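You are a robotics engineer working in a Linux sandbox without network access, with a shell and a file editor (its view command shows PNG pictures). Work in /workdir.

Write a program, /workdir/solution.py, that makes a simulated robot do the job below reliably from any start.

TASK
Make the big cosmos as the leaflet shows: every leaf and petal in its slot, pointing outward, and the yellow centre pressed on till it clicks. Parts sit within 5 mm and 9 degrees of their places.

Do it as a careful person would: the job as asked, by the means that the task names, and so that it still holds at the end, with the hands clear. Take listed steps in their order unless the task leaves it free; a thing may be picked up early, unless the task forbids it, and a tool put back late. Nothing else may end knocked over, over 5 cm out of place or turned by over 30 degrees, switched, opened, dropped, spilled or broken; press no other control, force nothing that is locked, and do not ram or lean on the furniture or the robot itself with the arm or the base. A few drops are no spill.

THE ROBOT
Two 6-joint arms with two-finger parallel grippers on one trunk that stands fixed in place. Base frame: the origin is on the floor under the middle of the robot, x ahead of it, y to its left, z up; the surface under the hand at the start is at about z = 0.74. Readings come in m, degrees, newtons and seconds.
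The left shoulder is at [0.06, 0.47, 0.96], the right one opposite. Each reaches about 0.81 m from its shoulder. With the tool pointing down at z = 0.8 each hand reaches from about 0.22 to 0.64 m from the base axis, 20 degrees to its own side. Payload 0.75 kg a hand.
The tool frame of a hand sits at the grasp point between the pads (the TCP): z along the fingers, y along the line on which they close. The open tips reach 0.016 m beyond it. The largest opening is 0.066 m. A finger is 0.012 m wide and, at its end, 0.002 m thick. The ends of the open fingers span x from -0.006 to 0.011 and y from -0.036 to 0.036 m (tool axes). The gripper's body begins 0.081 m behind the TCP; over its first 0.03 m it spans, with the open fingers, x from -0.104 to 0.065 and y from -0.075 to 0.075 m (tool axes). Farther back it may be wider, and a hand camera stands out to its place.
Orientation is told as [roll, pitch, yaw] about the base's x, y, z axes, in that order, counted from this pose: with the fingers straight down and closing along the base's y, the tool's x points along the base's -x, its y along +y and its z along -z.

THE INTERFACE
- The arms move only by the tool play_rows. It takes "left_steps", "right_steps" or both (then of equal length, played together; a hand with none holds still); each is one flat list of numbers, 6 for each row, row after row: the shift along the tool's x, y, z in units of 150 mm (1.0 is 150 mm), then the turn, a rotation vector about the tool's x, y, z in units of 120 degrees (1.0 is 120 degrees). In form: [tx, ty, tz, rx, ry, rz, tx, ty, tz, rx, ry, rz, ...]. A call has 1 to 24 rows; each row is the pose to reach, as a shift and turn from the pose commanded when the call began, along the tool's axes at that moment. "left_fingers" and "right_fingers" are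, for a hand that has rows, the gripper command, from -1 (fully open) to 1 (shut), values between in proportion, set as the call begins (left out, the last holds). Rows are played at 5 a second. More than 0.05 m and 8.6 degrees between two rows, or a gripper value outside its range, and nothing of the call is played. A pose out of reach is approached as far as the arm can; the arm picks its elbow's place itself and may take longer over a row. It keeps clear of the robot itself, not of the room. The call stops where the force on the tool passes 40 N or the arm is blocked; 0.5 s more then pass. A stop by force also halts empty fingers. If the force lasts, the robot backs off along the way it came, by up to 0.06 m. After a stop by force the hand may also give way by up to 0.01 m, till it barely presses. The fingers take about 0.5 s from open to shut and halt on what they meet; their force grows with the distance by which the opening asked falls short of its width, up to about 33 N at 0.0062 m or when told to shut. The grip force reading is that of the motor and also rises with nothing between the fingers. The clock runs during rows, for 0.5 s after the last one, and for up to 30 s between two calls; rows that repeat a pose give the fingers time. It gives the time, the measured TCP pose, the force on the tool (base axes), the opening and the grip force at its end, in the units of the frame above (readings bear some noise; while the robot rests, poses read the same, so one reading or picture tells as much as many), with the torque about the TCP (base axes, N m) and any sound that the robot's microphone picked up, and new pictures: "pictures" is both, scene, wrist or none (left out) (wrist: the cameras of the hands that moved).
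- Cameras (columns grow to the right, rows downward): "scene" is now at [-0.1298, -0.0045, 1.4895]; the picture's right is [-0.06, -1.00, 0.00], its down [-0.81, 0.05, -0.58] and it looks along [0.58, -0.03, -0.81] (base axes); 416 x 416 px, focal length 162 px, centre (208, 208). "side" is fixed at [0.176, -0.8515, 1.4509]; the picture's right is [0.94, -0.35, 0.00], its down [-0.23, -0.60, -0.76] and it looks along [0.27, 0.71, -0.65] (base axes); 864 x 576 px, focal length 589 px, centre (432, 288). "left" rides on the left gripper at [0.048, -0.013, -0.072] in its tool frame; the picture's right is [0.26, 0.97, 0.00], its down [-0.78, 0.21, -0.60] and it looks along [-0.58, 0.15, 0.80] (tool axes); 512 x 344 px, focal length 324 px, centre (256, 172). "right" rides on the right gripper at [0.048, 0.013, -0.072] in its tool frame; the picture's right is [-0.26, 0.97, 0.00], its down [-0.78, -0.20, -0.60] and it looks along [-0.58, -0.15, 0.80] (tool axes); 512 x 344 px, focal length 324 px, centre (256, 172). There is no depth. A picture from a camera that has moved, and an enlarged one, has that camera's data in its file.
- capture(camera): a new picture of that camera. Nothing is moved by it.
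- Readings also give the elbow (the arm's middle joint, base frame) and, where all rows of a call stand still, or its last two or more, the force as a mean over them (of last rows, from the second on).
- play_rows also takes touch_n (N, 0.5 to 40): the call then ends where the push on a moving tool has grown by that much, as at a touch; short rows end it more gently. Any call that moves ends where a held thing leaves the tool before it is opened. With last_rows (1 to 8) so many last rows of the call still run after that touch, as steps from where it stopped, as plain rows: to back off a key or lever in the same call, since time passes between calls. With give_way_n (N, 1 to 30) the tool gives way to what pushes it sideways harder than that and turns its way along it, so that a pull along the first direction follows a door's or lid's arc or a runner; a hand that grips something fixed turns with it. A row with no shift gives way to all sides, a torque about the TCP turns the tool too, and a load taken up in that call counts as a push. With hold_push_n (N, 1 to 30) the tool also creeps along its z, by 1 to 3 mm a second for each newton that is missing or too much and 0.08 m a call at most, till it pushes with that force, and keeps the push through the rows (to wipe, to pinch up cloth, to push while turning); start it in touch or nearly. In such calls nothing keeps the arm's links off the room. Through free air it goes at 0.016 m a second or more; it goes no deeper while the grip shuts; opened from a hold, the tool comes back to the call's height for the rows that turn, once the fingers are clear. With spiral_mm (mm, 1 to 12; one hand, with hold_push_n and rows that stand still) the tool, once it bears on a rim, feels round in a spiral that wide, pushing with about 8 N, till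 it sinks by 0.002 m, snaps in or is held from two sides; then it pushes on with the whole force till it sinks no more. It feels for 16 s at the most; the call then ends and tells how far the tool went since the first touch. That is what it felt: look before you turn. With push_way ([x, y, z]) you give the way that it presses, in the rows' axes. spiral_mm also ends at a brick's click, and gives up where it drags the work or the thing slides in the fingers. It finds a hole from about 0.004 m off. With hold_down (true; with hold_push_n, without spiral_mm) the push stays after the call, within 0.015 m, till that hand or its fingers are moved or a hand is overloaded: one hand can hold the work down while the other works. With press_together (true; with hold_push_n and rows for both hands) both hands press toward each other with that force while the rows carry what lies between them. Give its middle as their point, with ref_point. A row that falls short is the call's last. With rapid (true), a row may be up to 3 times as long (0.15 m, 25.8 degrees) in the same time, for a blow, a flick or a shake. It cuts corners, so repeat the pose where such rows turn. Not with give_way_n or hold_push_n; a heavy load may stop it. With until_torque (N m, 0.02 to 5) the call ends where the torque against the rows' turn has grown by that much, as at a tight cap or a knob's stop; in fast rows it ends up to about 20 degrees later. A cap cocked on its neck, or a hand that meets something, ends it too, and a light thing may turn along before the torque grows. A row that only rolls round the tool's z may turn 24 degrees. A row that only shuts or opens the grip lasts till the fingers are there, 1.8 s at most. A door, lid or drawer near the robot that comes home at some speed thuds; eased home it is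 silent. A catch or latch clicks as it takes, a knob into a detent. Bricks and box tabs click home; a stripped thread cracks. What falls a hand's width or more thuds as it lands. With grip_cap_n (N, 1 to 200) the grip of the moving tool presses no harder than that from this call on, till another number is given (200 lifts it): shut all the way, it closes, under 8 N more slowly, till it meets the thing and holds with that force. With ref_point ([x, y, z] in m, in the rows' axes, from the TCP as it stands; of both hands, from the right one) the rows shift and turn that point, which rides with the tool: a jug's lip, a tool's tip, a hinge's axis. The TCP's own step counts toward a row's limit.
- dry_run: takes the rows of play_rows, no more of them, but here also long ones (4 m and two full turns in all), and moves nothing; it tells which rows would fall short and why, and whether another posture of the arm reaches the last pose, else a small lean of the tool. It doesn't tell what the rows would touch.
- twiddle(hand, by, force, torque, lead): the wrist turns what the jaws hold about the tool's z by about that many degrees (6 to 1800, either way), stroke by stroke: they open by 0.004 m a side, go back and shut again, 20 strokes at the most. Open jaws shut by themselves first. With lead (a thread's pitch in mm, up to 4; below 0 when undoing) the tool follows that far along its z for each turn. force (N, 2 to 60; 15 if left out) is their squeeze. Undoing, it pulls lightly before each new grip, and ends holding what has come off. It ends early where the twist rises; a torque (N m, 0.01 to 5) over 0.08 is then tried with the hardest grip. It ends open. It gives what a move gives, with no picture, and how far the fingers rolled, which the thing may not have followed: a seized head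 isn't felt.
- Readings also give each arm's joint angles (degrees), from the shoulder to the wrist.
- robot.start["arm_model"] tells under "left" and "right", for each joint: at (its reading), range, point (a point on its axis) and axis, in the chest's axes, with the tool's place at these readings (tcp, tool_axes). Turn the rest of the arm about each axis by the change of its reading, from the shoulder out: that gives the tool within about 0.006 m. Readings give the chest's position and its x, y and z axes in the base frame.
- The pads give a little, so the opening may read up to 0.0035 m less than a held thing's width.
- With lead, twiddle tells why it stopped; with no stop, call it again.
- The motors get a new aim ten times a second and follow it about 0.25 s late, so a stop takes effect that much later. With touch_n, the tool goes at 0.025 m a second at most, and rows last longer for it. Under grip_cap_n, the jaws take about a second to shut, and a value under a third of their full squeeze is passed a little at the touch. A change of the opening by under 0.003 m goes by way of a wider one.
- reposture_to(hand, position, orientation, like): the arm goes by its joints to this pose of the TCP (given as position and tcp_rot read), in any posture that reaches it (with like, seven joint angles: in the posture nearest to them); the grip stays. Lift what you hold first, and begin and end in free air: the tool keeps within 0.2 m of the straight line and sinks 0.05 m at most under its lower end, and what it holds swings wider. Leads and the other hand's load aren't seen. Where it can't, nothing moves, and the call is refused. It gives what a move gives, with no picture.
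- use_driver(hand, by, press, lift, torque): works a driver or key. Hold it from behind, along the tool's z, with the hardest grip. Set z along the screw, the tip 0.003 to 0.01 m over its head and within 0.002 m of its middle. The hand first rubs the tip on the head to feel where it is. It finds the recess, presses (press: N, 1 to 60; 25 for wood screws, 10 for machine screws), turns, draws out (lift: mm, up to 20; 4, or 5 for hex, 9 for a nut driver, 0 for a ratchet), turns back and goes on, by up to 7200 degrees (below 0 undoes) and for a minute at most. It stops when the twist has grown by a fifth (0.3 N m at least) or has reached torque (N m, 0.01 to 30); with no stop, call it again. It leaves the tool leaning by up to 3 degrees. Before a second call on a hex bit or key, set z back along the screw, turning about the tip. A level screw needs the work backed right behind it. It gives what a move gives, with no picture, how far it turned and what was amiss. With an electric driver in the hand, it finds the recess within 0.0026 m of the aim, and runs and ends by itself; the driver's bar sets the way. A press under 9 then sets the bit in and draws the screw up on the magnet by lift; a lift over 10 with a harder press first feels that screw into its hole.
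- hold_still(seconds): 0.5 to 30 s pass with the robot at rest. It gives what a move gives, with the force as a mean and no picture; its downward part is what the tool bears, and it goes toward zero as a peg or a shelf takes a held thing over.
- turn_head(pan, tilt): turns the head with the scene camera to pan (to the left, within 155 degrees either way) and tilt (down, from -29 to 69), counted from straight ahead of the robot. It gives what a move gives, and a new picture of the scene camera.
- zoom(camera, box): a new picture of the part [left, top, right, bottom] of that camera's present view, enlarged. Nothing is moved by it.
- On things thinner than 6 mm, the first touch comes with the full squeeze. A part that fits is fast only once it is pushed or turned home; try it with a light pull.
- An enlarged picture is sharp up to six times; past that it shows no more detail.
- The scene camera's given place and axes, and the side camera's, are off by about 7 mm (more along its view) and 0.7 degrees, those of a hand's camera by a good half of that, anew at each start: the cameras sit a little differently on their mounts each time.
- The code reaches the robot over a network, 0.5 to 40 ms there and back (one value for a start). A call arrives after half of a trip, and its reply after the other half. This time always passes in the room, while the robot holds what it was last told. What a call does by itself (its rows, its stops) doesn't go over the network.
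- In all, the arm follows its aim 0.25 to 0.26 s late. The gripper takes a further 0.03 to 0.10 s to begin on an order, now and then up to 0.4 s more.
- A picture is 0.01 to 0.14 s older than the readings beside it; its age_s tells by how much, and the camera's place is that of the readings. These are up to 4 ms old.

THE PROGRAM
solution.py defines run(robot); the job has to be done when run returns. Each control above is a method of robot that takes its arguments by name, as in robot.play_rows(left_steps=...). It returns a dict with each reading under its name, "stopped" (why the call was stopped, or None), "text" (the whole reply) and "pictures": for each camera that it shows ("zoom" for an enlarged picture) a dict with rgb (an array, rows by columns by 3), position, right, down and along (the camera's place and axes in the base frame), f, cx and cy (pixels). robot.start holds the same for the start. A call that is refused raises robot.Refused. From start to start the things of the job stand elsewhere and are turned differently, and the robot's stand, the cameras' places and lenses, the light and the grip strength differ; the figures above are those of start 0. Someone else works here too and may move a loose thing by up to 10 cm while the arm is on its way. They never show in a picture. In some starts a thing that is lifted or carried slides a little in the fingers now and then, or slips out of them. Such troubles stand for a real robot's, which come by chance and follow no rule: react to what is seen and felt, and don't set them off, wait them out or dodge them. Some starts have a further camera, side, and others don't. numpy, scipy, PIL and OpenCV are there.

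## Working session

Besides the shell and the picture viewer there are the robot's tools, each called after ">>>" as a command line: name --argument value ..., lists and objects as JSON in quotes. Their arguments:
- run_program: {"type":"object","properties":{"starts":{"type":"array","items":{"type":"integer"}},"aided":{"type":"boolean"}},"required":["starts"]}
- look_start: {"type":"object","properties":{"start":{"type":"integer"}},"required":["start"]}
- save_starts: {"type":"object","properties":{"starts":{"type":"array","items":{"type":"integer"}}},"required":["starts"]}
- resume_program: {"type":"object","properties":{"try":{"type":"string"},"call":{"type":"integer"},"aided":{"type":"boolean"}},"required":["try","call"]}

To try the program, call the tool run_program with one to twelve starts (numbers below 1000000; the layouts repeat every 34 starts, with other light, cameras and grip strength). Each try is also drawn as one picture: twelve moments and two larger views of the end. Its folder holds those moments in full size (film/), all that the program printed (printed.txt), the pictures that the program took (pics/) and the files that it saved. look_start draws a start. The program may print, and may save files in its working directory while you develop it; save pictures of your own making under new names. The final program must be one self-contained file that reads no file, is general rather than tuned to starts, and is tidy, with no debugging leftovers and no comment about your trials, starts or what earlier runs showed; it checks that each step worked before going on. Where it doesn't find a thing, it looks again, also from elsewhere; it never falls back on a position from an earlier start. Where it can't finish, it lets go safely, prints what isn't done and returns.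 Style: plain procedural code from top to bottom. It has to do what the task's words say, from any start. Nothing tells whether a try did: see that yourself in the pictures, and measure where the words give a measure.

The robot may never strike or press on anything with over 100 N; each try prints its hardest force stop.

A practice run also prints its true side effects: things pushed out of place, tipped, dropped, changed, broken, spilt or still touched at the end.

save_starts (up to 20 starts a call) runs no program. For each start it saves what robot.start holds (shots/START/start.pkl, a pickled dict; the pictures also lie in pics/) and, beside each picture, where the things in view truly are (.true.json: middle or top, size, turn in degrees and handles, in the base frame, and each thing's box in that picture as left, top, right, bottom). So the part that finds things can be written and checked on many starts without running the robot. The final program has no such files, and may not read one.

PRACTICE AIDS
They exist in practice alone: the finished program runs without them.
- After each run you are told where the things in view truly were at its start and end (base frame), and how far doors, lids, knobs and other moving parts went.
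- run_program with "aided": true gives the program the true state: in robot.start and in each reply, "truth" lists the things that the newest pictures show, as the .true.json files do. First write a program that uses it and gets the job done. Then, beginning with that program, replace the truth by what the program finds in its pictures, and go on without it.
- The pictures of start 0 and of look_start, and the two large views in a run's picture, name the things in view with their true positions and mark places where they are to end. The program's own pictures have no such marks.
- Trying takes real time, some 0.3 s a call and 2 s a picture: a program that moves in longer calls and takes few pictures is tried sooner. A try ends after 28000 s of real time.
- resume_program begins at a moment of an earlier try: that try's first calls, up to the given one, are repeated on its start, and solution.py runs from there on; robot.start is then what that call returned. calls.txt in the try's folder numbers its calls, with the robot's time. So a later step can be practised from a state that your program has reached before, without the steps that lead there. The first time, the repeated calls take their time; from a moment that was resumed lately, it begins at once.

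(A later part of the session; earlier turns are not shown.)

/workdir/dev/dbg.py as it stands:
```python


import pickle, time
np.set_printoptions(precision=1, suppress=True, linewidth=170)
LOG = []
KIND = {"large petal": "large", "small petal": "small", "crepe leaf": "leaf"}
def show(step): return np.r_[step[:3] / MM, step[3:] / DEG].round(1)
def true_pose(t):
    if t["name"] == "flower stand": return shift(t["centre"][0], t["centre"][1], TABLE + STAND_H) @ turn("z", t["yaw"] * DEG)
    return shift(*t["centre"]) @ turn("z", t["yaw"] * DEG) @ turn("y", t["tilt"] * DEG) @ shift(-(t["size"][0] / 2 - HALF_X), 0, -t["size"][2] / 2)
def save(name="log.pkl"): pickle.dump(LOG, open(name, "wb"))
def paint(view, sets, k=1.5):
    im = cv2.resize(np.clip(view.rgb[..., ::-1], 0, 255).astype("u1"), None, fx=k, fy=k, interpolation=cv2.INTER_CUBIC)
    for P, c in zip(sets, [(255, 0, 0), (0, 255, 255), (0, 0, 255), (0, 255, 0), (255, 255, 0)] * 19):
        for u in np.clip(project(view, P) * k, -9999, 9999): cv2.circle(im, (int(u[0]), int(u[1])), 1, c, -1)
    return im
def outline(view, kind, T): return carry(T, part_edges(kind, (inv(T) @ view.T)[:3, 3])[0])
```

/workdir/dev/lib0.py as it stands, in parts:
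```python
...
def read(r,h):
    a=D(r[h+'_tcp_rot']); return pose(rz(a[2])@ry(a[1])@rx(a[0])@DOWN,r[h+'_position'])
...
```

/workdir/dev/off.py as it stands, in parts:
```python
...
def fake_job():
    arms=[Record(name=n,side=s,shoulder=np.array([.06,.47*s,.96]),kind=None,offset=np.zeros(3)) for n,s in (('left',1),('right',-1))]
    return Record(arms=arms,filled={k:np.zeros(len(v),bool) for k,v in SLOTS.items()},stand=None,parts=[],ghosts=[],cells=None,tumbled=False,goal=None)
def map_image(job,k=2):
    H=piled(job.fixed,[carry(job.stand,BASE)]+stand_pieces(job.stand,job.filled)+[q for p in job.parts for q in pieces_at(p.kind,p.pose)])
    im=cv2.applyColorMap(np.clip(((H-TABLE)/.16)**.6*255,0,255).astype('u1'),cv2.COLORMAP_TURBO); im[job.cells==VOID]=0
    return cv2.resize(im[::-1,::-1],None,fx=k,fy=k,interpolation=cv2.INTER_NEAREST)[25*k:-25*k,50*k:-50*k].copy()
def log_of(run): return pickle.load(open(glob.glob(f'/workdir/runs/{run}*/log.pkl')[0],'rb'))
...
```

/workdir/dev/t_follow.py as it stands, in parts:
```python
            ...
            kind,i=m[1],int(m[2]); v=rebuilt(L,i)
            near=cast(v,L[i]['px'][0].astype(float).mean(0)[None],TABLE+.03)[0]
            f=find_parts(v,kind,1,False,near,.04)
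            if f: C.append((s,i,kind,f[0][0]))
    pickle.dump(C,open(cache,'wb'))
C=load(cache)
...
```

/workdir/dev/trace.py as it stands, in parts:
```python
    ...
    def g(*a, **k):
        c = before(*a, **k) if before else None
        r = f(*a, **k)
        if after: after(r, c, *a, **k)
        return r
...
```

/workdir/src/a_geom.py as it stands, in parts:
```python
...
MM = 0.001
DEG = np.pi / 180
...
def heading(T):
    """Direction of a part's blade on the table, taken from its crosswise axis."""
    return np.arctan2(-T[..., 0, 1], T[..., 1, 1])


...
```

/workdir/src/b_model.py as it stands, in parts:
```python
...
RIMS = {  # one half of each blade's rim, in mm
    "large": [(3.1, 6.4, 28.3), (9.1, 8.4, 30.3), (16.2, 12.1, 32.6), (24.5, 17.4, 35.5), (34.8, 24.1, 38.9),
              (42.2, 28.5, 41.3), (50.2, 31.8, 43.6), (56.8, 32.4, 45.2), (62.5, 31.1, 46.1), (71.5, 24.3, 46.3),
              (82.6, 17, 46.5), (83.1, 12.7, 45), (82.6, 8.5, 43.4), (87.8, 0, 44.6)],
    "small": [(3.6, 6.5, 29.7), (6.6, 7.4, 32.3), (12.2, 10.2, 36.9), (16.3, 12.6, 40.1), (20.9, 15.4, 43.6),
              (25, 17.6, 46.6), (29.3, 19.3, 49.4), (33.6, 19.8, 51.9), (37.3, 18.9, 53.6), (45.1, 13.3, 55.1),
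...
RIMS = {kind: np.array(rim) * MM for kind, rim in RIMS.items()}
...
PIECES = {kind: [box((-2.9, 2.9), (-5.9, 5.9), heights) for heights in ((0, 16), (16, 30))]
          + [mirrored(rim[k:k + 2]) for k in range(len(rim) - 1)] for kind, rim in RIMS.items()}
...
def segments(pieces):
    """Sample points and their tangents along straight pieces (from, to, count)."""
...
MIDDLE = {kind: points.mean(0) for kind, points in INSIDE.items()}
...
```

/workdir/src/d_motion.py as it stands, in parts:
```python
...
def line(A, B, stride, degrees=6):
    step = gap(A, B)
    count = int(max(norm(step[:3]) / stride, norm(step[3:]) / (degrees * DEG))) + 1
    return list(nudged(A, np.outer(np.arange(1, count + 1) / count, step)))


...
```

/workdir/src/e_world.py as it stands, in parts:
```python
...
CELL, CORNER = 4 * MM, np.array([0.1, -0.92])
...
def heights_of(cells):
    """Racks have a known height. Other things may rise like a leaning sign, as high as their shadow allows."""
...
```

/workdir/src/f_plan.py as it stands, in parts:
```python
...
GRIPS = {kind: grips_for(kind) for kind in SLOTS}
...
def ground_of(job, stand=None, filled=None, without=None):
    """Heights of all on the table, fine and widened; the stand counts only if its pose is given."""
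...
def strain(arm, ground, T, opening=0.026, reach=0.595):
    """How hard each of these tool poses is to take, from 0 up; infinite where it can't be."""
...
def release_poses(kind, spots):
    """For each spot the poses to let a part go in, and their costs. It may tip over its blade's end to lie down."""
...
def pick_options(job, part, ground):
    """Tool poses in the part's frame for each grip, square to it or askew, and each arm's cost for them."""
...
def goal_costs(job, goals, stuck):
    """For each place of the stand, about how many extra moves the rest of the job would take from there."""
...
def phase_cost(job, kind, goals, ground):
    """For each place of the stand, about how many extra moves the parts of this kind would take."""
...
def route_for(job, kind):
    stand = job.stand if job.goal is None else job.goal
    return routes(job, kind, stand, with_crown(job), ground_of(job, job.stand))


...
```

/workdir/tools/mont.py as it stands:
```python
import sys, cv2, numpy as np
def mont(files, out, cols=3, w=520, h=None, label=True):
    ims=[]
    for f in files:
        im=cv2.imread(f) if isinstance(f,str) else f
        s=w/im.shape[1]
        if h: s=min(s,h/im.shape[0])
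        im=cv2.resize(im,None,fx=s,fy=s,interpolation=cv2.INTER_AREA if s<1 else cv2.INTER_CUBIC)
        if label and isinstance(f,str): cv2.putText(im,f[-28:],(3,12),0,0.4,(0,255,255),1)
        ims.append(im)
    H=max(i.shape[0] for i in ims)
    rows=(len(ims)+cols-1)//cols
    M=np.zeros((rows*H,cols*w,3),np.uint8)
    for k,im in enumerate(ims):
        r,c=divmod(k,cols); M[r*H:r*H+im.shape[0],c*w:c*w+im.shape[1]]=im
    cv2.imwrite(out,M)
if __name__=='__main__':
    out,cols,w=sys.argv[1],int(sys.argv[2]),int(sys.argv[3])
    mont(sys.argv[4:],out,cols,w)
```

View /workdir/tmp/a.png

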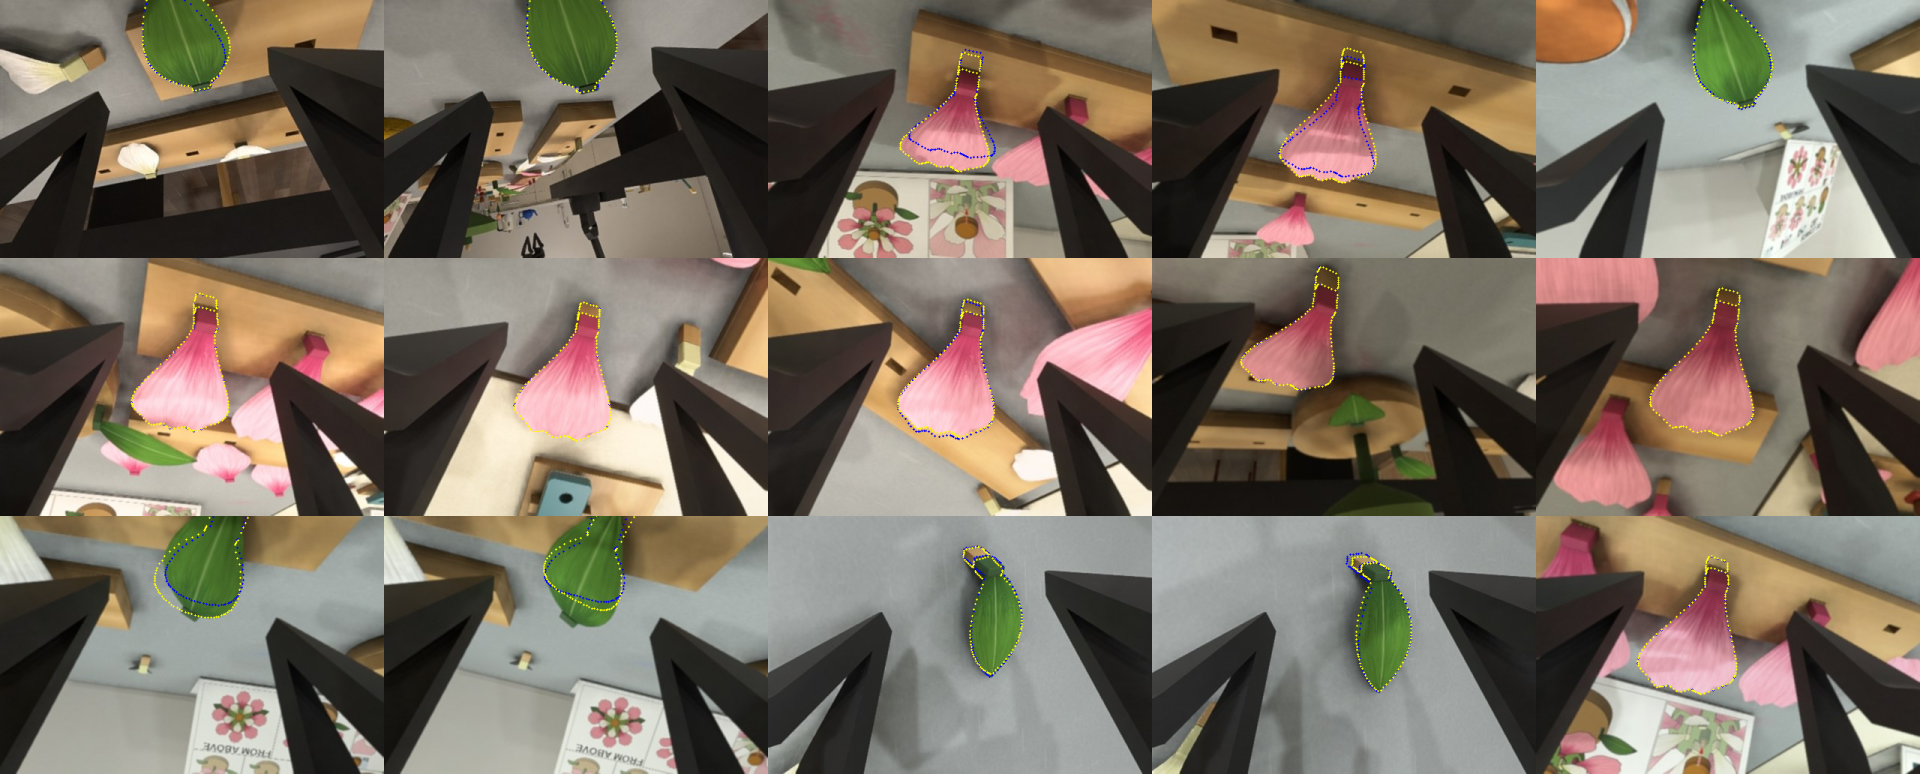

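```bash
cd /workdir; cat >> dev/off.py <<'EOF'
def pose_from(e,kind,k=0):
    rim=RIMS[kind]; P=segments([(a,b,3) for half in (rim,rim*[1,-1,1]) for a,b in zip(half,half[1:])])[0]
    u=e['px'][k].astype('f8')[-len(P):]; K=np.array([[e['f'],0,e['centre'][0]],[0,e['f'],e['centre'][1]],[0,0,1.]])
    ok,r,t=cv2.solvePnP(P,u,K,None,flags=cv2.SOLVEPNP_SQPNP); r,t=cv2.solvePnPRefineLM(P,u,K,None,r,t)
    T=np.eye(4); T[:3,:3]=cv2.Rodrigues(r)[0]; T[:3,3]=t[:,0]; return e['T']@T
EOF
python - <<'EOF'
import re
s=open('/workdir/dev/t_follow.py').read()
a=s.index("            near=cast"); b=s.index("    pickle.dump")
s=s[:a]+"            C.append((s,i,kind,pose_from(L[i],kind)))\n"+s[b:]
open('/workdir/dev/t_follow.py','w').write(s)
EOF
rm tmp/follow_cases.pkl; python dev/t_follow.py
```

```text
1 28 leaf 0.74 0.74 [-0.  0. -0.  0. -0. -0.] from see [ 7.5  0.2  5.  -0.6  0.2 -0. ]
1 86 large 0.77 0.79 [ 0.   0.   0.  -0.   0.2 -0. ] from see [-1.5 -2.7 -8.2  4.3  2.3 -0.5]
1 137 large 0.7 0.77 [-0.1  0.  -0.1 -0.4 -0.1 -0.1] from see [-4.4  0.1  4.8 -3.6 -5.1 -0.3]
3 111 large 0.81 0.85 [ 1.5  0.6  2.6  0.6 -1.  -0.1] from see [  2.6   0.2  -4.2  -2.9 -12.1  -0.3]
3 125 large 0.75 0.75 [-0.1  0.  -0.5 -0.  -0.4 -0. ] from see [-1.3  1.3  0.1  0.4 -0.2 -0.1]
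3 190 large 0.8 0.79 [ 0.   0.  -0.4  0.  -0.2  0. ] from see [-11.4  -0.8  -8.2  -5.4 -10.2   7.3]
5 40 leaf 0.8 0.8 [-0.   0.   0.  -0.1 -0.   0. ] from see [-0.3  0.  -0.5 -0.5  0.2 -0.1]
5 44 leaf 0.34 0.88 [-13.5  -2.4   2.   22.9   9.8   1.3] from see [-2.5  5.7 -8.6 26.3  4.9  4.9]
5 48 leaf 0.29 0.49 [-0.3  0.8 -8.8 17.8  8.6  0.6] from see [  3.1   6.4 -12.7  15.4   6.5   2.8]
5 51 leaf 0.48 0.84 [-6.1  1.5 12.9 21.1 -4.7  2.6] from see [-5.2  5.5  3.4 20.4 -7.1 -0.1]
6 44 leaf 0.46 0.76 [ 14.1   4.4 -15.9  -7.6  -4.  -11.9] from see [ 24.5   8.9 -12.8  -9.6  -1.1 -16.9]
6 48 leaf 0.71 0.88 [ 2.3  2.8 -4.9 -4.2 -3.8 -3.7] from see [ 25.5   7.1 -13.6  -9.2  -2.5 -17.4]
6 79 large 0.79 0.79 [-0.  -0.   0.2 -0.1  0.1  0. ] from see [  0.6   1.  -19.   -3.1 -12.5  -1.3]
6 115 large 0.8 0.79 [ 0.1  0.1  0.2  0.  -0.1 -0. ] from see [-3.1  0.4 -0.2  0.7 -0.9 -0.6]
76 0.6588106657329359
```

View /workdir/tmp/a.png

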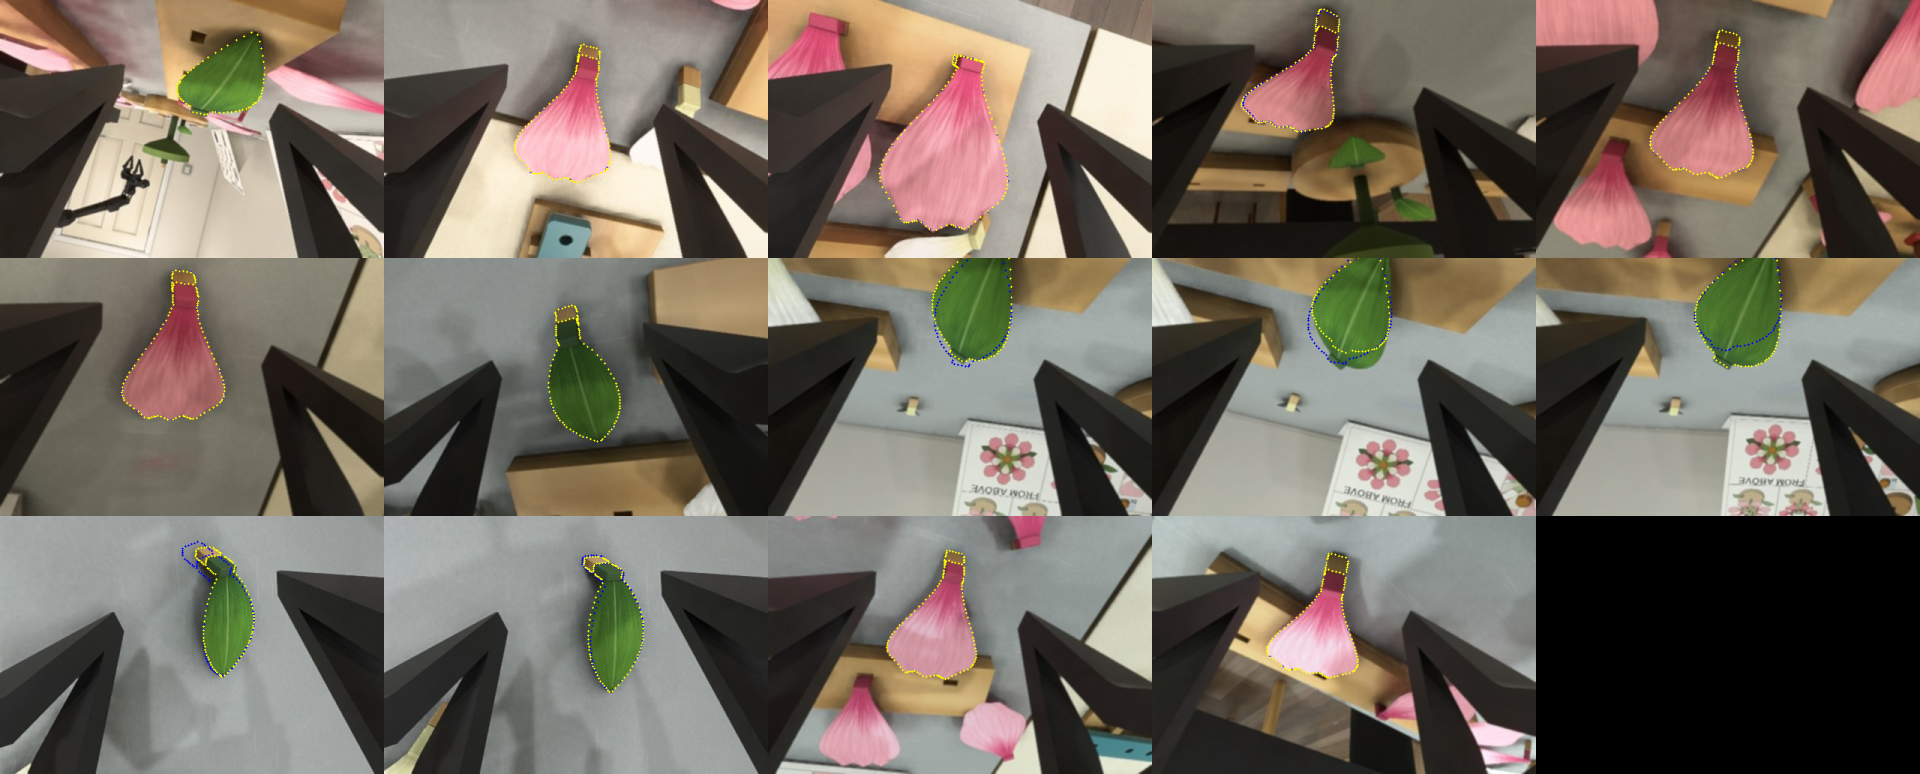

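```bash
cd /workdir; cat >> dev/off.py <<'EOF'
def job_at(run,i):
    job=Record(**pickle.loads(log_of(run)[i]['job'])); job.arms=fake_job().arms; job.failed=[]; job.fixed=heights_of(job.cells); return job
EOF
cat > tmp/t.py <<'EOF'
exec(open('/workdir/dev/off.py').read())
for run,i in (('022_start6',29),('022_start5',27)):
    job=job_at(run,i); job.goal=None
    part=[p for p in job.parts if p.kind=='leaf'][0]
    print(run,'pick',pick_options(job,part,ground_of(job,job.stand,without=part))[2].min((1,2)), 'no stand',pick_options(job,part,ground_of(job,without=part))[2].min((1,2)))
    r=route_for(job,'leaf'); print('direct',r.direct.min(1),'aside',r.aside.min(1),len(r.spots),r.value.min())
    c=pick_options(job,part,ground_of(job,job.stand,without=part))[2].min(1); print(c[1].round(1),r.aside[1].round(1))
    print(goal_costs(job,job.stand[None],[False]*len(job.parts)), phase_cost(job,'leaf',job.stand[None],ground_of(job)))
from scipy.spatial import ConvexHull
for kind in RIMS:
    P=np.vstack(PIECES[kind]); H=ConvexHull(P)
    for cog in (np.array([8,0,22])*MM, MIDDLE[kind]*[.7,1,.9]):
        out=[]
        for eq,s in zip(H.equations,H.simplices):
            n=eq[:3]; q=cog-n*(n@cog+eq[3]); A=np.c_[P[s[1]]-P[s[0]],P[s[2]]-P[s[0]]]; u=np.linalg.lstsq(A,q-P[s[0]],rcond=None)[0]
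            if u.min()>=-1e-6 and u.sum()<=1+1e-6: out.append((tuple((-n).round(2).tolist()),round(-(n@cog+eq[3])/MM,1)))
        print(kind,(cog/MM).round(),sorted(set(out)))
EOF
python tmp/t.py | sed 's/np.float64//g'; grep -l "thud" runs/*/dev.txt runs/*/calls.txt 2>/dev/null | head; head -c 600 runs/022_start3/calls.txt
```

```text
022_start6 pick [inf 1.3] no stand [inf 1.3]
direct [ 0. inf] aside [1.  2.2] 1770 0.01641733672122612
[inf 1.3 1.4 1.5 inf inf inf inf inf inf inf inf inf inf inf inf inf inf inf inf inf inf inf inf inf inf inf inf inf inf inf inf inf inf inf] [inf inf inf inf inf inf inf inf inf inf inf inf inf inf 2.2 inf inf inf inf inf inf inf inf inf inf inf inf inf inf inf inf inf inf inf inf]
[2.4] [0.]
022_start5 pick [inf inf] no stand [0.5 0. ]
direct [ 0. inf] aside [1.  2.7] 1568 0.01641733672122612
[inf inf inf inf inf inf inf inf inf inf inf inf inf inf inf inf inf inf inf inf inf inf inf inf inf inf inf inf inf inf inf inf inf inf inf] [inf inf inf inf 3.1 inf 2.7 2.9 2.7 2.7 2.9 2.9 3.  3.  inf inf inf inf inf inf inf inf inf inf inf inf inf inf inf inf inf inf inf inf inf]
[3.1] [1.]
large [ 8.  0. 22.] [((-0.47, 0.0, 0.89), (17.1)), ((-0.38, -0.52, 0.77), (18.0)), ((-0.38, 0.52, 0.77), (18.0)), ((0.25, 0.0, -0.97), (10.5)), ((0.45, -0.89, 0.0), (10.2)), ((0.45, 0.89, 0.0), (10.2)), ((1.0, 0.0, -0.0), (10.9))]
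large [36. -0. 37.] [((-0.47, 0.0, 0.89), (17.5)), ((0.25, 0.0, -0.97), (2.8)), ((0.45, -0.89, 0.0), (22.7)), ((0.45, 0.89, 0.0), (22.7))]
small [ 8.  0. 22.] [((-0.74, 0.0, 0.67), (10.9)), ((-0.56, -0.65, 0.52), (12.3)), ((-0.56, 0.65, 0.52), (12.3)), ((-0.4, -0.8, 0.45), (12.6)), ((-0.4, 0.8, 0.45), (12.6)), ((0.39, -0.92, 0.0), (9.7)), ((0.39, 0.92, 0.0), (9.7)), ((0.52, 0.0, -0.86), (12.5)), ((1.0, 0.0, -0.0), (10.9))]
small [22. -0. 43.] [((-0.74, 0.0, 0.67), (14.7)), ((-0.73, -0.27, 0.63), (14.8)), ((-0.73, 0.27, 0.63), (14.8)), ((-0.56, -0.65, 0.52), (15.5)), ((-0.56, 0.65, 0.52), (15.5)), ((0.52, 0.0, -0.86), (1.6))]
leaf [ 8.  0. 22.] [((-0.58, 0.0, 0.81), (15.0)), ((0.41, 0.0, -0.91), (11.8)), ((0.49, -0.87, 0.0), (10.5)), ((0.49, 0.87, 0.0), (10.5)), ((1.0, 0.0, -0.0), (10.9))]
leaf [27. -0. 42.] [((-0.58, 0.0, 0.81), (19.7)), ((-0.43, -0.71, 0.56), (16.8)), ((-0.43, 0.71, 0.56), (16.8)), ((-0.4, -0.75, 0.53), (16.8)), ((-0.4, 0.75, 0.53), (16.8)), ((0.37, 0.0, -0.93), (1.8))]
runs/022_start3/dev.txt
runs/023_start1/dev.txt
1 4.7 s play_rows
2 8.5 s play_rows
3 9.6 s turn_head
4 9.7 s zoom
5 9.7 s zoom
6 9.8 s zoom
7 9.8 s zoom
8 36.3 s play_rows
9 36.3 s capture
10 42.0 s play_rows
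11 42.7 s play_rows
12 42.7 s capture
13 45.4 s play_rows
14 45.5 s capture
15 46.6 s play_rows
16 46.6 s capture
17 47.6 s play_rows
18 48.3 s play_rows
19 49.1 s play_rows
20 49.8 s play_rows
21 51.0 s play_rows
22 52.3 s play_rows
23 52.4 s capture
24 58.1 s play_rows
25 58.1 s capture
26 60.1 s play_rows
27 60.1 s capture
28 60.2 s zoom
29 61.3 s play_rows
30 62.1 s play_rows
31 62.1 s capture
32 62.3 s capture
33 63.0 s play_rows
```

```bash
cd /workdir; cat > tmp/t.py <<'EOF'
exec(open('/workdir/dev/off.py').read())
job=job_at('022_start6',29); job.goal=None
r=route_for(job,'leaf'); g=GRIPS['leaf']; ground=ground_of(job,job.stand)
print(np.isfinite(r.value).sum(), len(r.spots))
take=np.array([strain(arm,ground,r.spots[:,None]@g.poses,g.opening) for arm in job.arms])
print(np.isfinite(take).sum(1))
rel,risk=release_poses('leaf',r.spots)
ok=np.isfinite(take[0][:,-3:].min(1)); print(ok.sum(), np.c_[r.spots[ok][:,:2,3]*1000,heading(r.spots[ok])/DEG][r.spots[ok][:,1,3]<.2])
im=map_image(job)
for T in r.spots: 
    c=(T[:2,3]-CORNER)/CELL; cv2.circle(im,(int((459-c[1])*2-100),int((219-c[0])*2-50)),1,(255,255,255),-1)
cv2.imwrite('/workdir/tmp/a.png',im)
EOF
python tmp/t.py | head -50
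```

```text
253 1770
[[ 41  77 104 150 140 158 159 164 170 161 165 148 155 143  52  30   0   0   0   0   0   0   0   0   0   0   0   0   0   0   0   0  79  59  18]
 [258 450 614 600 724 697 762 742 760 724 744 718 669 664 488 220   0   0   0   0   0   0   0   0   0   0   0   0   0   0   0   0 462 372 166]]
83 [[350. 175.  30.]
 [375. 150.  60.]
 [375. 175.  30.]
 [400. 175.  60.]
 [575. 125. 120.]
 [650.  50. 120.]
 [650.  75. 120.]]
```

View /workdir/tmp/a.png

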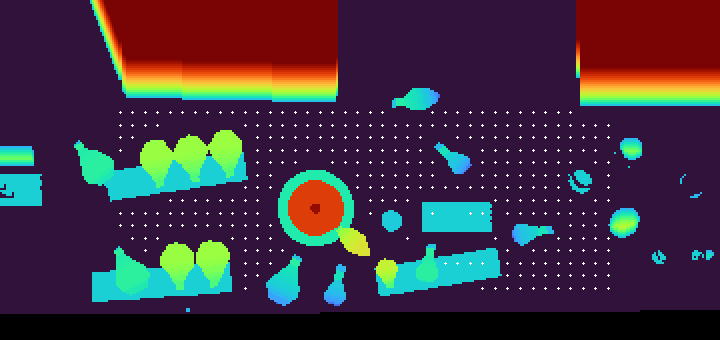

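```bash
cd /workdir; cat > tools/pushes.py <<'EOF'
import sys,glob,re,numpy as np,cv2
V=lambda s:np.array(s.split(),float)
R={}
for d in sorted(sum((glob.glob(f'/workdir/runs/{a}*/dev.txt') for a in sys.argv[1:]),[])):
    for s in re.split(r'\n(?=\[\d+s/)',open(d).read()):
        m=re.match(r'\S+ INSERT (\w+)',s)
        if not m: continue
        for p in re.findall(r'PUSH from \[([^\]]*)\] T\[([^\]]*)\].*?sunk \[([^\]]*)\].*?=> (\w+)',s,re.S):
            b,t,k=V(p[0]),V(p[1]),V(p[2])
            if abs(t[:2]-b[:2]).max()<6: R.setdefault(m[1],[]).append([*(t[:3]-b),*(k+t[:3]-b)[:2],*k[:2],*t[3:],p[3]=='True'])
im=np.full((400,1600,3),255,'u1')
for n,(k,r) in enumerate(R.items()):
    r=np.array(r); print(k,len(r),'ok',r[:,-1].mean().round(2),'bias',r[:,:3].mean(0).round(1),'sd',r[:,:3].std(0).round(1),'aim err',r[:,5:7].mean(0).round(1),r[:,5:7].std(0).round(1),'rot',r[:,7:10].mean(0).round(1))
    for g in range(-4,5): cv2.line(im,(400*n+200+45*g,20),(400*n+200+45*g,380),(200,200,200) if g else (0,0,0)); cv2.line(im,(400*n+20,200+45*g),(400*n+380,200+45*g),(200,200,200) if g else (0,0,0))
    cv2.putText(im,k,(400*n+5,15),0,.6,(0,0,0))
    for x in r: cv2.circle(im,(int(400*n+200+45*x[3]),int(200-45*x[4])),4,(0,160,0) if x[-1] else (0,0,255),-1)
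cv2.imwrite('/workdir/tmp/a.png',im)
EOF
python tools/pushes.py 021 022
```

```text
leaf 22 ok 0.5 bias [-1.3  0.4  0.7] sd [0.7 0.6 0.6] aim err [0.5 0.1] [1.2 0.9] rot [0.  0.3 0. ]
large 40 ok 0.85 bias [0.6 0.2 2.7] sd [1.1 0.9 1.7] aim err [-0.2 -0.2] [0.8 0.6] rot [0.  1.1 0.1]
small 5 ok 0.4 bias [ 1.  -0.2  0.7] sd [0.6 0.8 0.7] aim err [-0.2 -0.2] [1.2 0.3] rot [0.  1.4 0.4]
```

View /workdir/tmp/a.png

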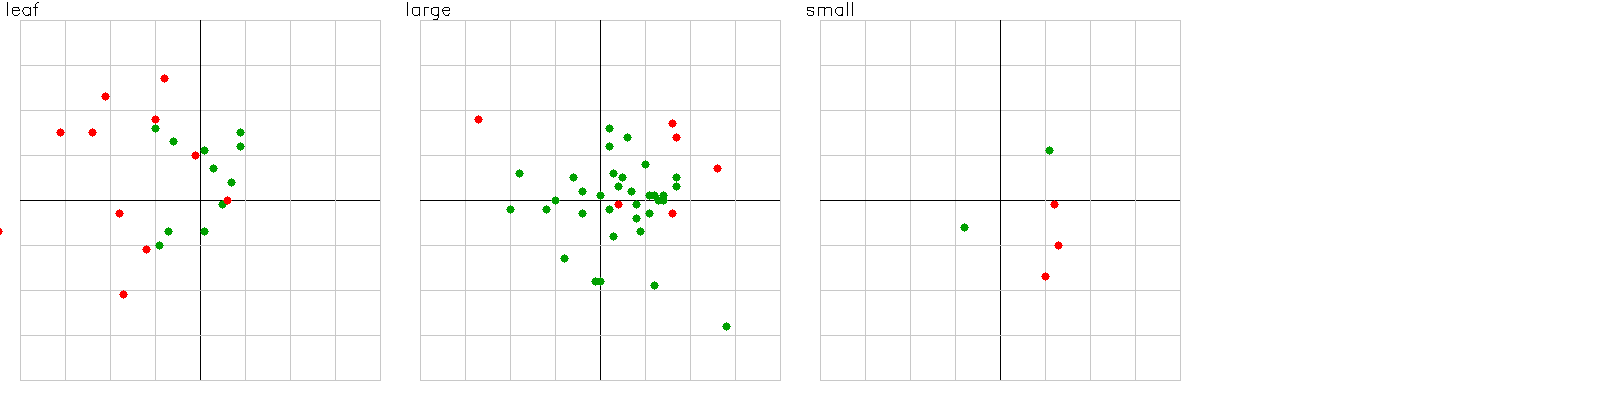

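```bash
cd /workdir && wc -l src/*.py && cat src/a_geom.py src/b_model.py
```

```text
  124 src/a_geom.py
  149 src/b_model.py
  338 src/c_vision.py
  180 src/d_motion.py
  133 src/e_world.py
  374 src/f_plan.py
  309 src/g_act.py
   58 src/h_run.py
 1665 total
from types import SimpleNamespace as Record

import cv2
import numpy as np
from scipy import ndimage
from scipy.spatial.transform import Rotation

MM = 0.001
DEG = np.pi / 180
TABLE = 0.74
UP = np.array([0.0, 0.0, 1.0])
DOWN = np.diag([-1.0, 1.0, -1.0, 1.0])
RANDOM = np.random.default_rng(0)


class Trouble(Exception):
    """A step did not go as planned."""


# ---------------------------------------------------------------- poses (4 x 4, stackable)

def shift(x=0.0, y=0.0, z=0.0):
    x, y, z = np.broadcast_arrays(x, y, z)
    T = np.tile(np.eye(4), x.shape + (1, 1))
    T[..., :3, 3] = np.stack([x, y, z], -1)
    return T


def turn(axis, angle):
    i, j = {"x": (1, 2), "y": (2, 0), "z": (0, 1)}[axis]
    T = np.tile(np.eye(4), np.shape(angle) + (1, 1))
    T[..., i, i] = T[..., j, j] = np.cos(angle)
    T[..., j, i], T[..., i, j] = np.sin(angle), -np.sin(angle)
    return T


def inv(T):
    return np.linalg.inv(T)


def carry(T, points):
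    """Points (n x 3) as the pose or poses T carry them."""
    return points @ np.swapaxes(T[..., :3, :3], -1, -2) + T[..., None, :3, 3]


def nudged(T, step):
    """T shifted by step[:3] and turned about its own origin by step[3:], in the outer axes."""
    step = np.asarray(step, float)
    out = np.broadcast_to(T, np.broadcast_shapes(T.shape, step.shape[:-1] + (4, 4))).copy()
    out[..., :3, 3] += step[..., :3]
    if step.shape[-1] == 6:
        out[..., :3, :3] = Rotation.from_rotvec(step[..., 3:]).as_matrix() @ out[..., :3, :3]
    return out


def raised(T, distance):
    return nudged(T, [0, 0, distance])


def drawn_back(T, distance):
    return T @ shift(0, 0, -distance)


def gap(A, B):
    """The step that nudges A onto B."""
    return np.r_[B[:3, 3] - A[:3, 3], Rotation.from_matrix(B[:3, :3] @ A[:3, :3].T).as_rotvec()]


def norm(v):
    return np.linalg.norm(v, axis=-1)


def grid(*axes):
    return [a.ravel() for a in np.meshgrid(*axes, indexing="ij")]


def heading(T):
    """Direction of a part's blade on the table, taken from its crosswise axis."""
    return np.arctan2(-T[..., 0, 1], T[..., 1, 1])


# ---------------------------------------------------------------- arm kinematics

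UPPER, BEND, FORE, WRIST = np.hypot(0.0595, 0.3), np.arctan2(0.0595, 0.3), 0.3, 0.1998
JOINT_LOW = np.array([-170, -95, 16, -120, 13, -163]) * DEG
JOINT_HIGH = np.array([170, 69, 170, 120, 119, 163]) * DEG


def wrist_of(arm, T):
    return T[..., :3, 3] - WRIST * T[..., :3, 2] - arm.shoulder


def arm_frame(wrist):
    """The first three joint angles for a wrist place, and the forearm's axes."""
    elbow = np.arccos(np.clip((norm(wrist) ** 2 - UPPER ** 2 - FORE ** 2) / (2 * UPPER * FORE), -1, 1))
    waist = np.arctan2(wrist[..., 1], wrist[..., 0])
    lift = (np.arctan2(norm(wrist[..., :2]), wrist[..., 2]) - BEND
            - np.arctan2(FORE * np.sin(elbow), UPPER + FORE * np.cos(elbow)))
    return [waist, lift, elbow + BEND], turn("z", waist) @ turn("y", lift + elbow + BEND)


def joints_for(arm, T):
    first, forearm = arm_frame(wrist_of(arm, T))
    M = np.swapaxes(forearm, -1, -2) @ T
    return np.stack(first + [np.arctan2(M[..., 1, 2], M[..., 0, 2]), np.arccos(np.clip(M[..., 2, 2], -1, 1)),
                             np.arctan2(M[..., 2, 1], -M[..., 2, 0])], -1)


def tool_at(arm, wrist, last):
    """The tool's pose for a wrist place and the last three joint angles."""
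    T = arm_frame(wrist)[1] @ turn("z", last[..., 0]) @ turn("y", last[..., 1]) @ turn("z", last[..., 2])
    T[..., :3, 3] = arm.shoulder + wrist + WRIST * T[..., :3, 2]
    return T


def tool_for(arm, q):
    lift, fold = q[..., 1] + BEND, q[..., 1] + q[..., 2]
    radius, z = UPPER * np.sin(lift) + FORE * np.sin(fold), UPPER * np.cos(lift) + FORE * np.cos(fold)
    return tool_at(arm, np.stack([radius * np.cos(q[..., 0]), radius * np.sin(q[..., 0]), z], -1), q[..., 3:])


def reachable(arm, T):
    q = joints_for(arm, T)
    return ((q > JOINT_LOW) & (q < JOINT_HIGH)).all(-1)


# ---------------------------------------------------------------- shapes

def box(xs, ys, zs):
    """All points with these coordinates, which are given in mm."""
    return np.c_[tuple(grid(xs, ys, zs))] * MM


def arc(radius, z, angles):
    c, s = np.cos(angles), np.sin(angles)
    return np.c_[radius * c, radius * s, z + 0 * c], np.c_[-s, c, 0 * c]


def rings(*profile, count=36):
    """Points round the z axis for each (radius, z) in mm."""
    return np.vstack([arc(radius * MM, z * MM, np.arange(count) * 2 * np.pi / count)[0] for radius, z in profile])


def mirrored(points):
    return np.vstack([points, points * [1, -1, 1]])


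# A leaf or petal has its origin under its tab, z along the tab and x toward the blade.
HALF_X, HALF_Y, CHAMFER, TAB, COLLAR = 2.9 * MM, 5.9 * MM, 3 * MM, 16 * MM, 29.9 * MM
RIMS = {  # one half of each blade's rim, in mm
    "large": [(3.1, 6.4, 28.3), (9.1, 8.4, 30.3), (16.2, 12.1, 32.6), (24.5, 17.4, 35.5), (34.8, 24.1, 38.9),
              (42.2, 28.5, 41.3), (50.2, 31.8, 43.6), (56.8, 32.4, 45.2), (62.5, 31.1, 46.1), (71.5, 24.3, 46.3),
              (82.6, 17, 46.5), (83.1, 12.7, 45), (82.6, 8.5, 43.4), (87.8, 0, 44.6)],
    "small": [(3.6, 6.5, 29.7), (6.6, 7.4, 32.3), (12.2, 10.2, 36.9), (16.3, 12.6, 40.1), (20.9, 15.4, 43.6),
              (25, 17.6, 46.6), (29.3, 19.3, 49.4), (33.6, 19.8, 51.9), (37.3, 18.9, 53.6), (45.1, 13.3, 55.1),
              (48.5, 10.7, 55.5), (48.8, 8, 54.4), (48.5, 5.3, 53.5), (51.6, 0, 54.2)],
    "leaf": [(2.2, 6.4, 30.8), (8.5, 12.2, 34.4), (16.9, 16.9, 38.7), (25.8, 19.7, 42.9), (32.9, 20.4, 45.7),
             (39.2, 20, 47.9), (45.4, 18.6, 49.7), (52.3, 16, 51.2), (60.8, 11.7, 52.3), (69, 6.2, 52.5),
             (76.7, 0, 52.5)]}
RIMS = {kind: np.array(rim) * MM for kind, rim in RIMS.items()}
LYING = {"large": 27 * DEG, "small": 47 * DEG, "leaf": 34 * DEG, "centre": 0.0}  # tilt when resting on the table
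HEAD = shift(0, 0, COLLAR)

# The yellow centre has its origin in the middle of its flat underside.
CENTRE_R = 18.5 * MM
DOME = rings((18.5, 0), (18.5, 10.5), (17, 13.5), (13.5, 16), (8, 18), (2, 18.7))

PIECES = {kind: [box((-2.9, 2.9), (-5.9, 5.9), heights) for heights in ((0, 16), (16, 30))]
          + [mirrored(rim[k:k + 2]) for k in range(len(rim) - 1)] for kind, rim in RIMS.items()}
PIECES["centre"] = [DOME]
BODY = {kind: np.vstack([PIECES[kind][0], mirrored(rim), rim * [1, 0, 1]]) for kind, rim in RIMS.items()}
BODY["centre"] = rings((18.5, 0), (17, 14), count=12)

# The stand has its origin in the middle of the green disc's top.
DISC_R, DISC_H, BOSS_R, BOSS_H, PEG_R, PEG_H = 54 * MM, 14 * MM, 8 * MM, 17 * MM, 4 * MM, 29 * MM
BASE_R, BASE_TOP, STAND_H, RACK_H = 75 * MM, -95 * MM, 123 * MM, 20 * MM
BASE, STEM, DISC = rings((75, -123), (75, -95)), rings((8, -95), (8, 29)), rings((54, 0), (54, -14), (10, -30))
SLOT_X, SLOT_Y, DEPTH = 3.3 * MM, 6.3 * MM, 14 * MM
SLOTS = {"leaf": turn("z", np.array([-20, -160]) * DEG) @ shift(66 * MM, 0, BASE_TOP),  # in the leaflet's order
         "large": turn("z", np.arange(0, 360, 45) * DEG) @ shift(45 * MM),
         "small": turn("z", np.arange(18, 360, 72) * DEG) @ shift(25 * MM),
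         "centre": shift(0, 0, [BOSS_H + DEPTH])}
SEATS = {kind: slots @ shift(0, 0, -DEPTH) for kind, slots in SLOTS.items()}

# The hand, in the tool frame. A finger's y counts from its inner face.
PAD = np.array([3.4, 0, 17]) * MM  # between the fingertips
FINGER = np.vstack([box((-1.5, 8.5), (0, 2.5), (17.4,)), box((-24, 22), (6, 28), (-45,)),
                    box((-24, 22), (8, 36), (-62,))])
FINGERTIP = np.vstack([box((-1.5, 8.5), (0, 2.5), (17,)), box((-5, 10.5), (1, 7), (7,)),
                       box((-9, 13), (2, 12), (-5,)), box((-14, 1, 16), (3, 18), (-20,))])
HAND = np.vstack([box((-20, 0, 22), (-38, -15, 15, 38), (-40,)), box((-20, 27), np.linspace(-75, 75, 7), (-68,)),
                  box((-20, 27), (-75, 75), (-100,)), box((-114, -88, -62, -40), (-22, 0, 22), (-90,)),
                  box((-114,), (-22, 0, 22), (-135,)), box((48, 68), (-26, 0, 26), (-68,)),
                  box((68,), (-26, 0, 26), (-94,)), rings((42, -150), (42, -220), count=8)])


def segments(pieces):
    """Sample points and their tangents along straight pieces (from, to, count)."""
    points, tangents = [], []
    for a, b, count in pieces:
        a, b = np.array(a), np.array(b)
        points.append(a + np.outer((np.arange(count) + 0.5) / count * 0.9 + 0.05, b - a))
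        tangents.append(np.tile((b - a) / norm(b - a), (count, 1)))
    return np.vstack(points), np.vstack(tangents)


def finger_edges(opening):
    corners = np.array([(7.96, 0.24, 17.38), (-1.23, 0.1, 17.13), (-12.17, 3.08, -14),
                        (8.58, 2.48, 16.59), (14.88, 15.42, -14)]) * MM + [0, opening / 2, 0]
    return segments([(c[i], c[j], count) for c in (corners, corners * [1, -1, 1])
                     for i, j, count in ((0, 1, 4), (1, 2, 12), (3, 4, 10))])


def silhouette(points, eye):
    """The outline of a convex body from the place eye."""
    rays = (points - eye) @ np.linalg.svd(eye[None])[2].T
    outline = points[cv2.convexHull((rays[:, 1:] / rays[:, :1]).astype("f4"), returnPoints=False)[:, 0]]
    return segments([(a, b, 1 + int(norm(b - a) / 0.004)) for a, b in zip(outline, np.roll(outline, 1, 0))])


def part_edges(kind, eye, with_tab=True):
    """The edges of a part that show from the place eye."""
    if kind == "centre":
        return silhouette(DOME, eye)
    corners = [(HALF_X, HALF_Y), (-HALF_X, HALF_Y), (-HALF_X, -HALF_Y), (HALF_X, -HALF_Y)]
    facing = [eye[1] > HALF_Y, eye[0] < -HALF_X, eye[1] < -HALF_Y, eye[0] > HALF_X]
    pieces = []
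    for i, (c, d) in enumerate(zip(corners, corners[1:] + corners[:1])):
        if facing[i] != facing[i - 1]:
            pieces.append(((*c, TAB + MM), (*c, COLLAR - MM), 6))
            if with_tab:
                pieces.append(((*c, CHAMFER + MM), (*c, TAB - MM), 6))
        if facing[i]:
            pieces.append(((*c, TAB), (*d, TAB), 5))
            if with_tab:
                pieces.append(((*c, CHAMFER), (*d, CHAMFER), 5))
        elif i != 3:
            pieces.append(((*c, COLLAR), (*d, COLLAR), 4))
    rim = RIMS[kind]
    points, tangents = segments(pieces)
    slope, level = np.polyfit(rim[:-2, 0], rim[:-2, 2], 1)
    under, over = (p @ [-slope, 0, 1] - level for p in (points, eye))
    x, y, _ = (points + (eye - points) * (under / (under - over))[:, None]).T
    seen = (under * over > 0) | (abs(y) > np.interp(x, rim[:, 0], rim[:, 1], -1, -1) + MM)
    outline = segments([(a, b, 3) for half in (rim, rim * [1, -1, 1]) for a, b in zip(half, half[1:])])
    return np.vstack([points[seen], outline[0]]), np.vstack([tangents[seen], outline[1]])


def blade_points(kind, across, wider=0.0):
    rim = RIMS[kind][1:-1] + [0, wider, 0]
    return np.vstack([rim * [1, share, 1] for share in across])


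INSIDE = {kind: blade_points(kind, (-0.8, -0.3, 0.3, 0.8)) for kind in RIMS}
AROUND = {kind: np.vstack([blade_points(kind, (1, -1), 5 * MM), rim[-1] + box((5,), (-8, 0, 8), (0,))])
          for kind, rim in RIMS.items()}
INSIDE["centre"], AROUND["centre"] = rings((6, 9), (15, 9), count=12), rings((27, 9), count=24)
MIDDLE = {kind: points.mean(0) for kind, points in INSIDE.items()}


def slot_edges(slots):
    points, tangents = segments(
        [((s * SLOT_X, -4.5 * MM, 0), (s * SLOT_X, 4.5 * MM, 0), 5) for s in (1, -1)]
        + [((-2 * MM, s * SLOT_Y, 0), (2 * MM, s * SLOT_Y, 0), 3) for s in (1, -1)])
    return carry(slots, points).reshape(-1, 3), (tangents @ np.swapaxes(slots[:, :3, :3], 1, 2)).reshape(-1, 3)


def pieces_at(kind, T):
    return [carry(T, piece) for piece in PIECES[kind]]


def seated_pieces(stand, filled):
    return [piece for kind in SEATS for seat in SEATS[kind][filled[kind]] for piece in pieces_at(kind, stand @ seat)]
```

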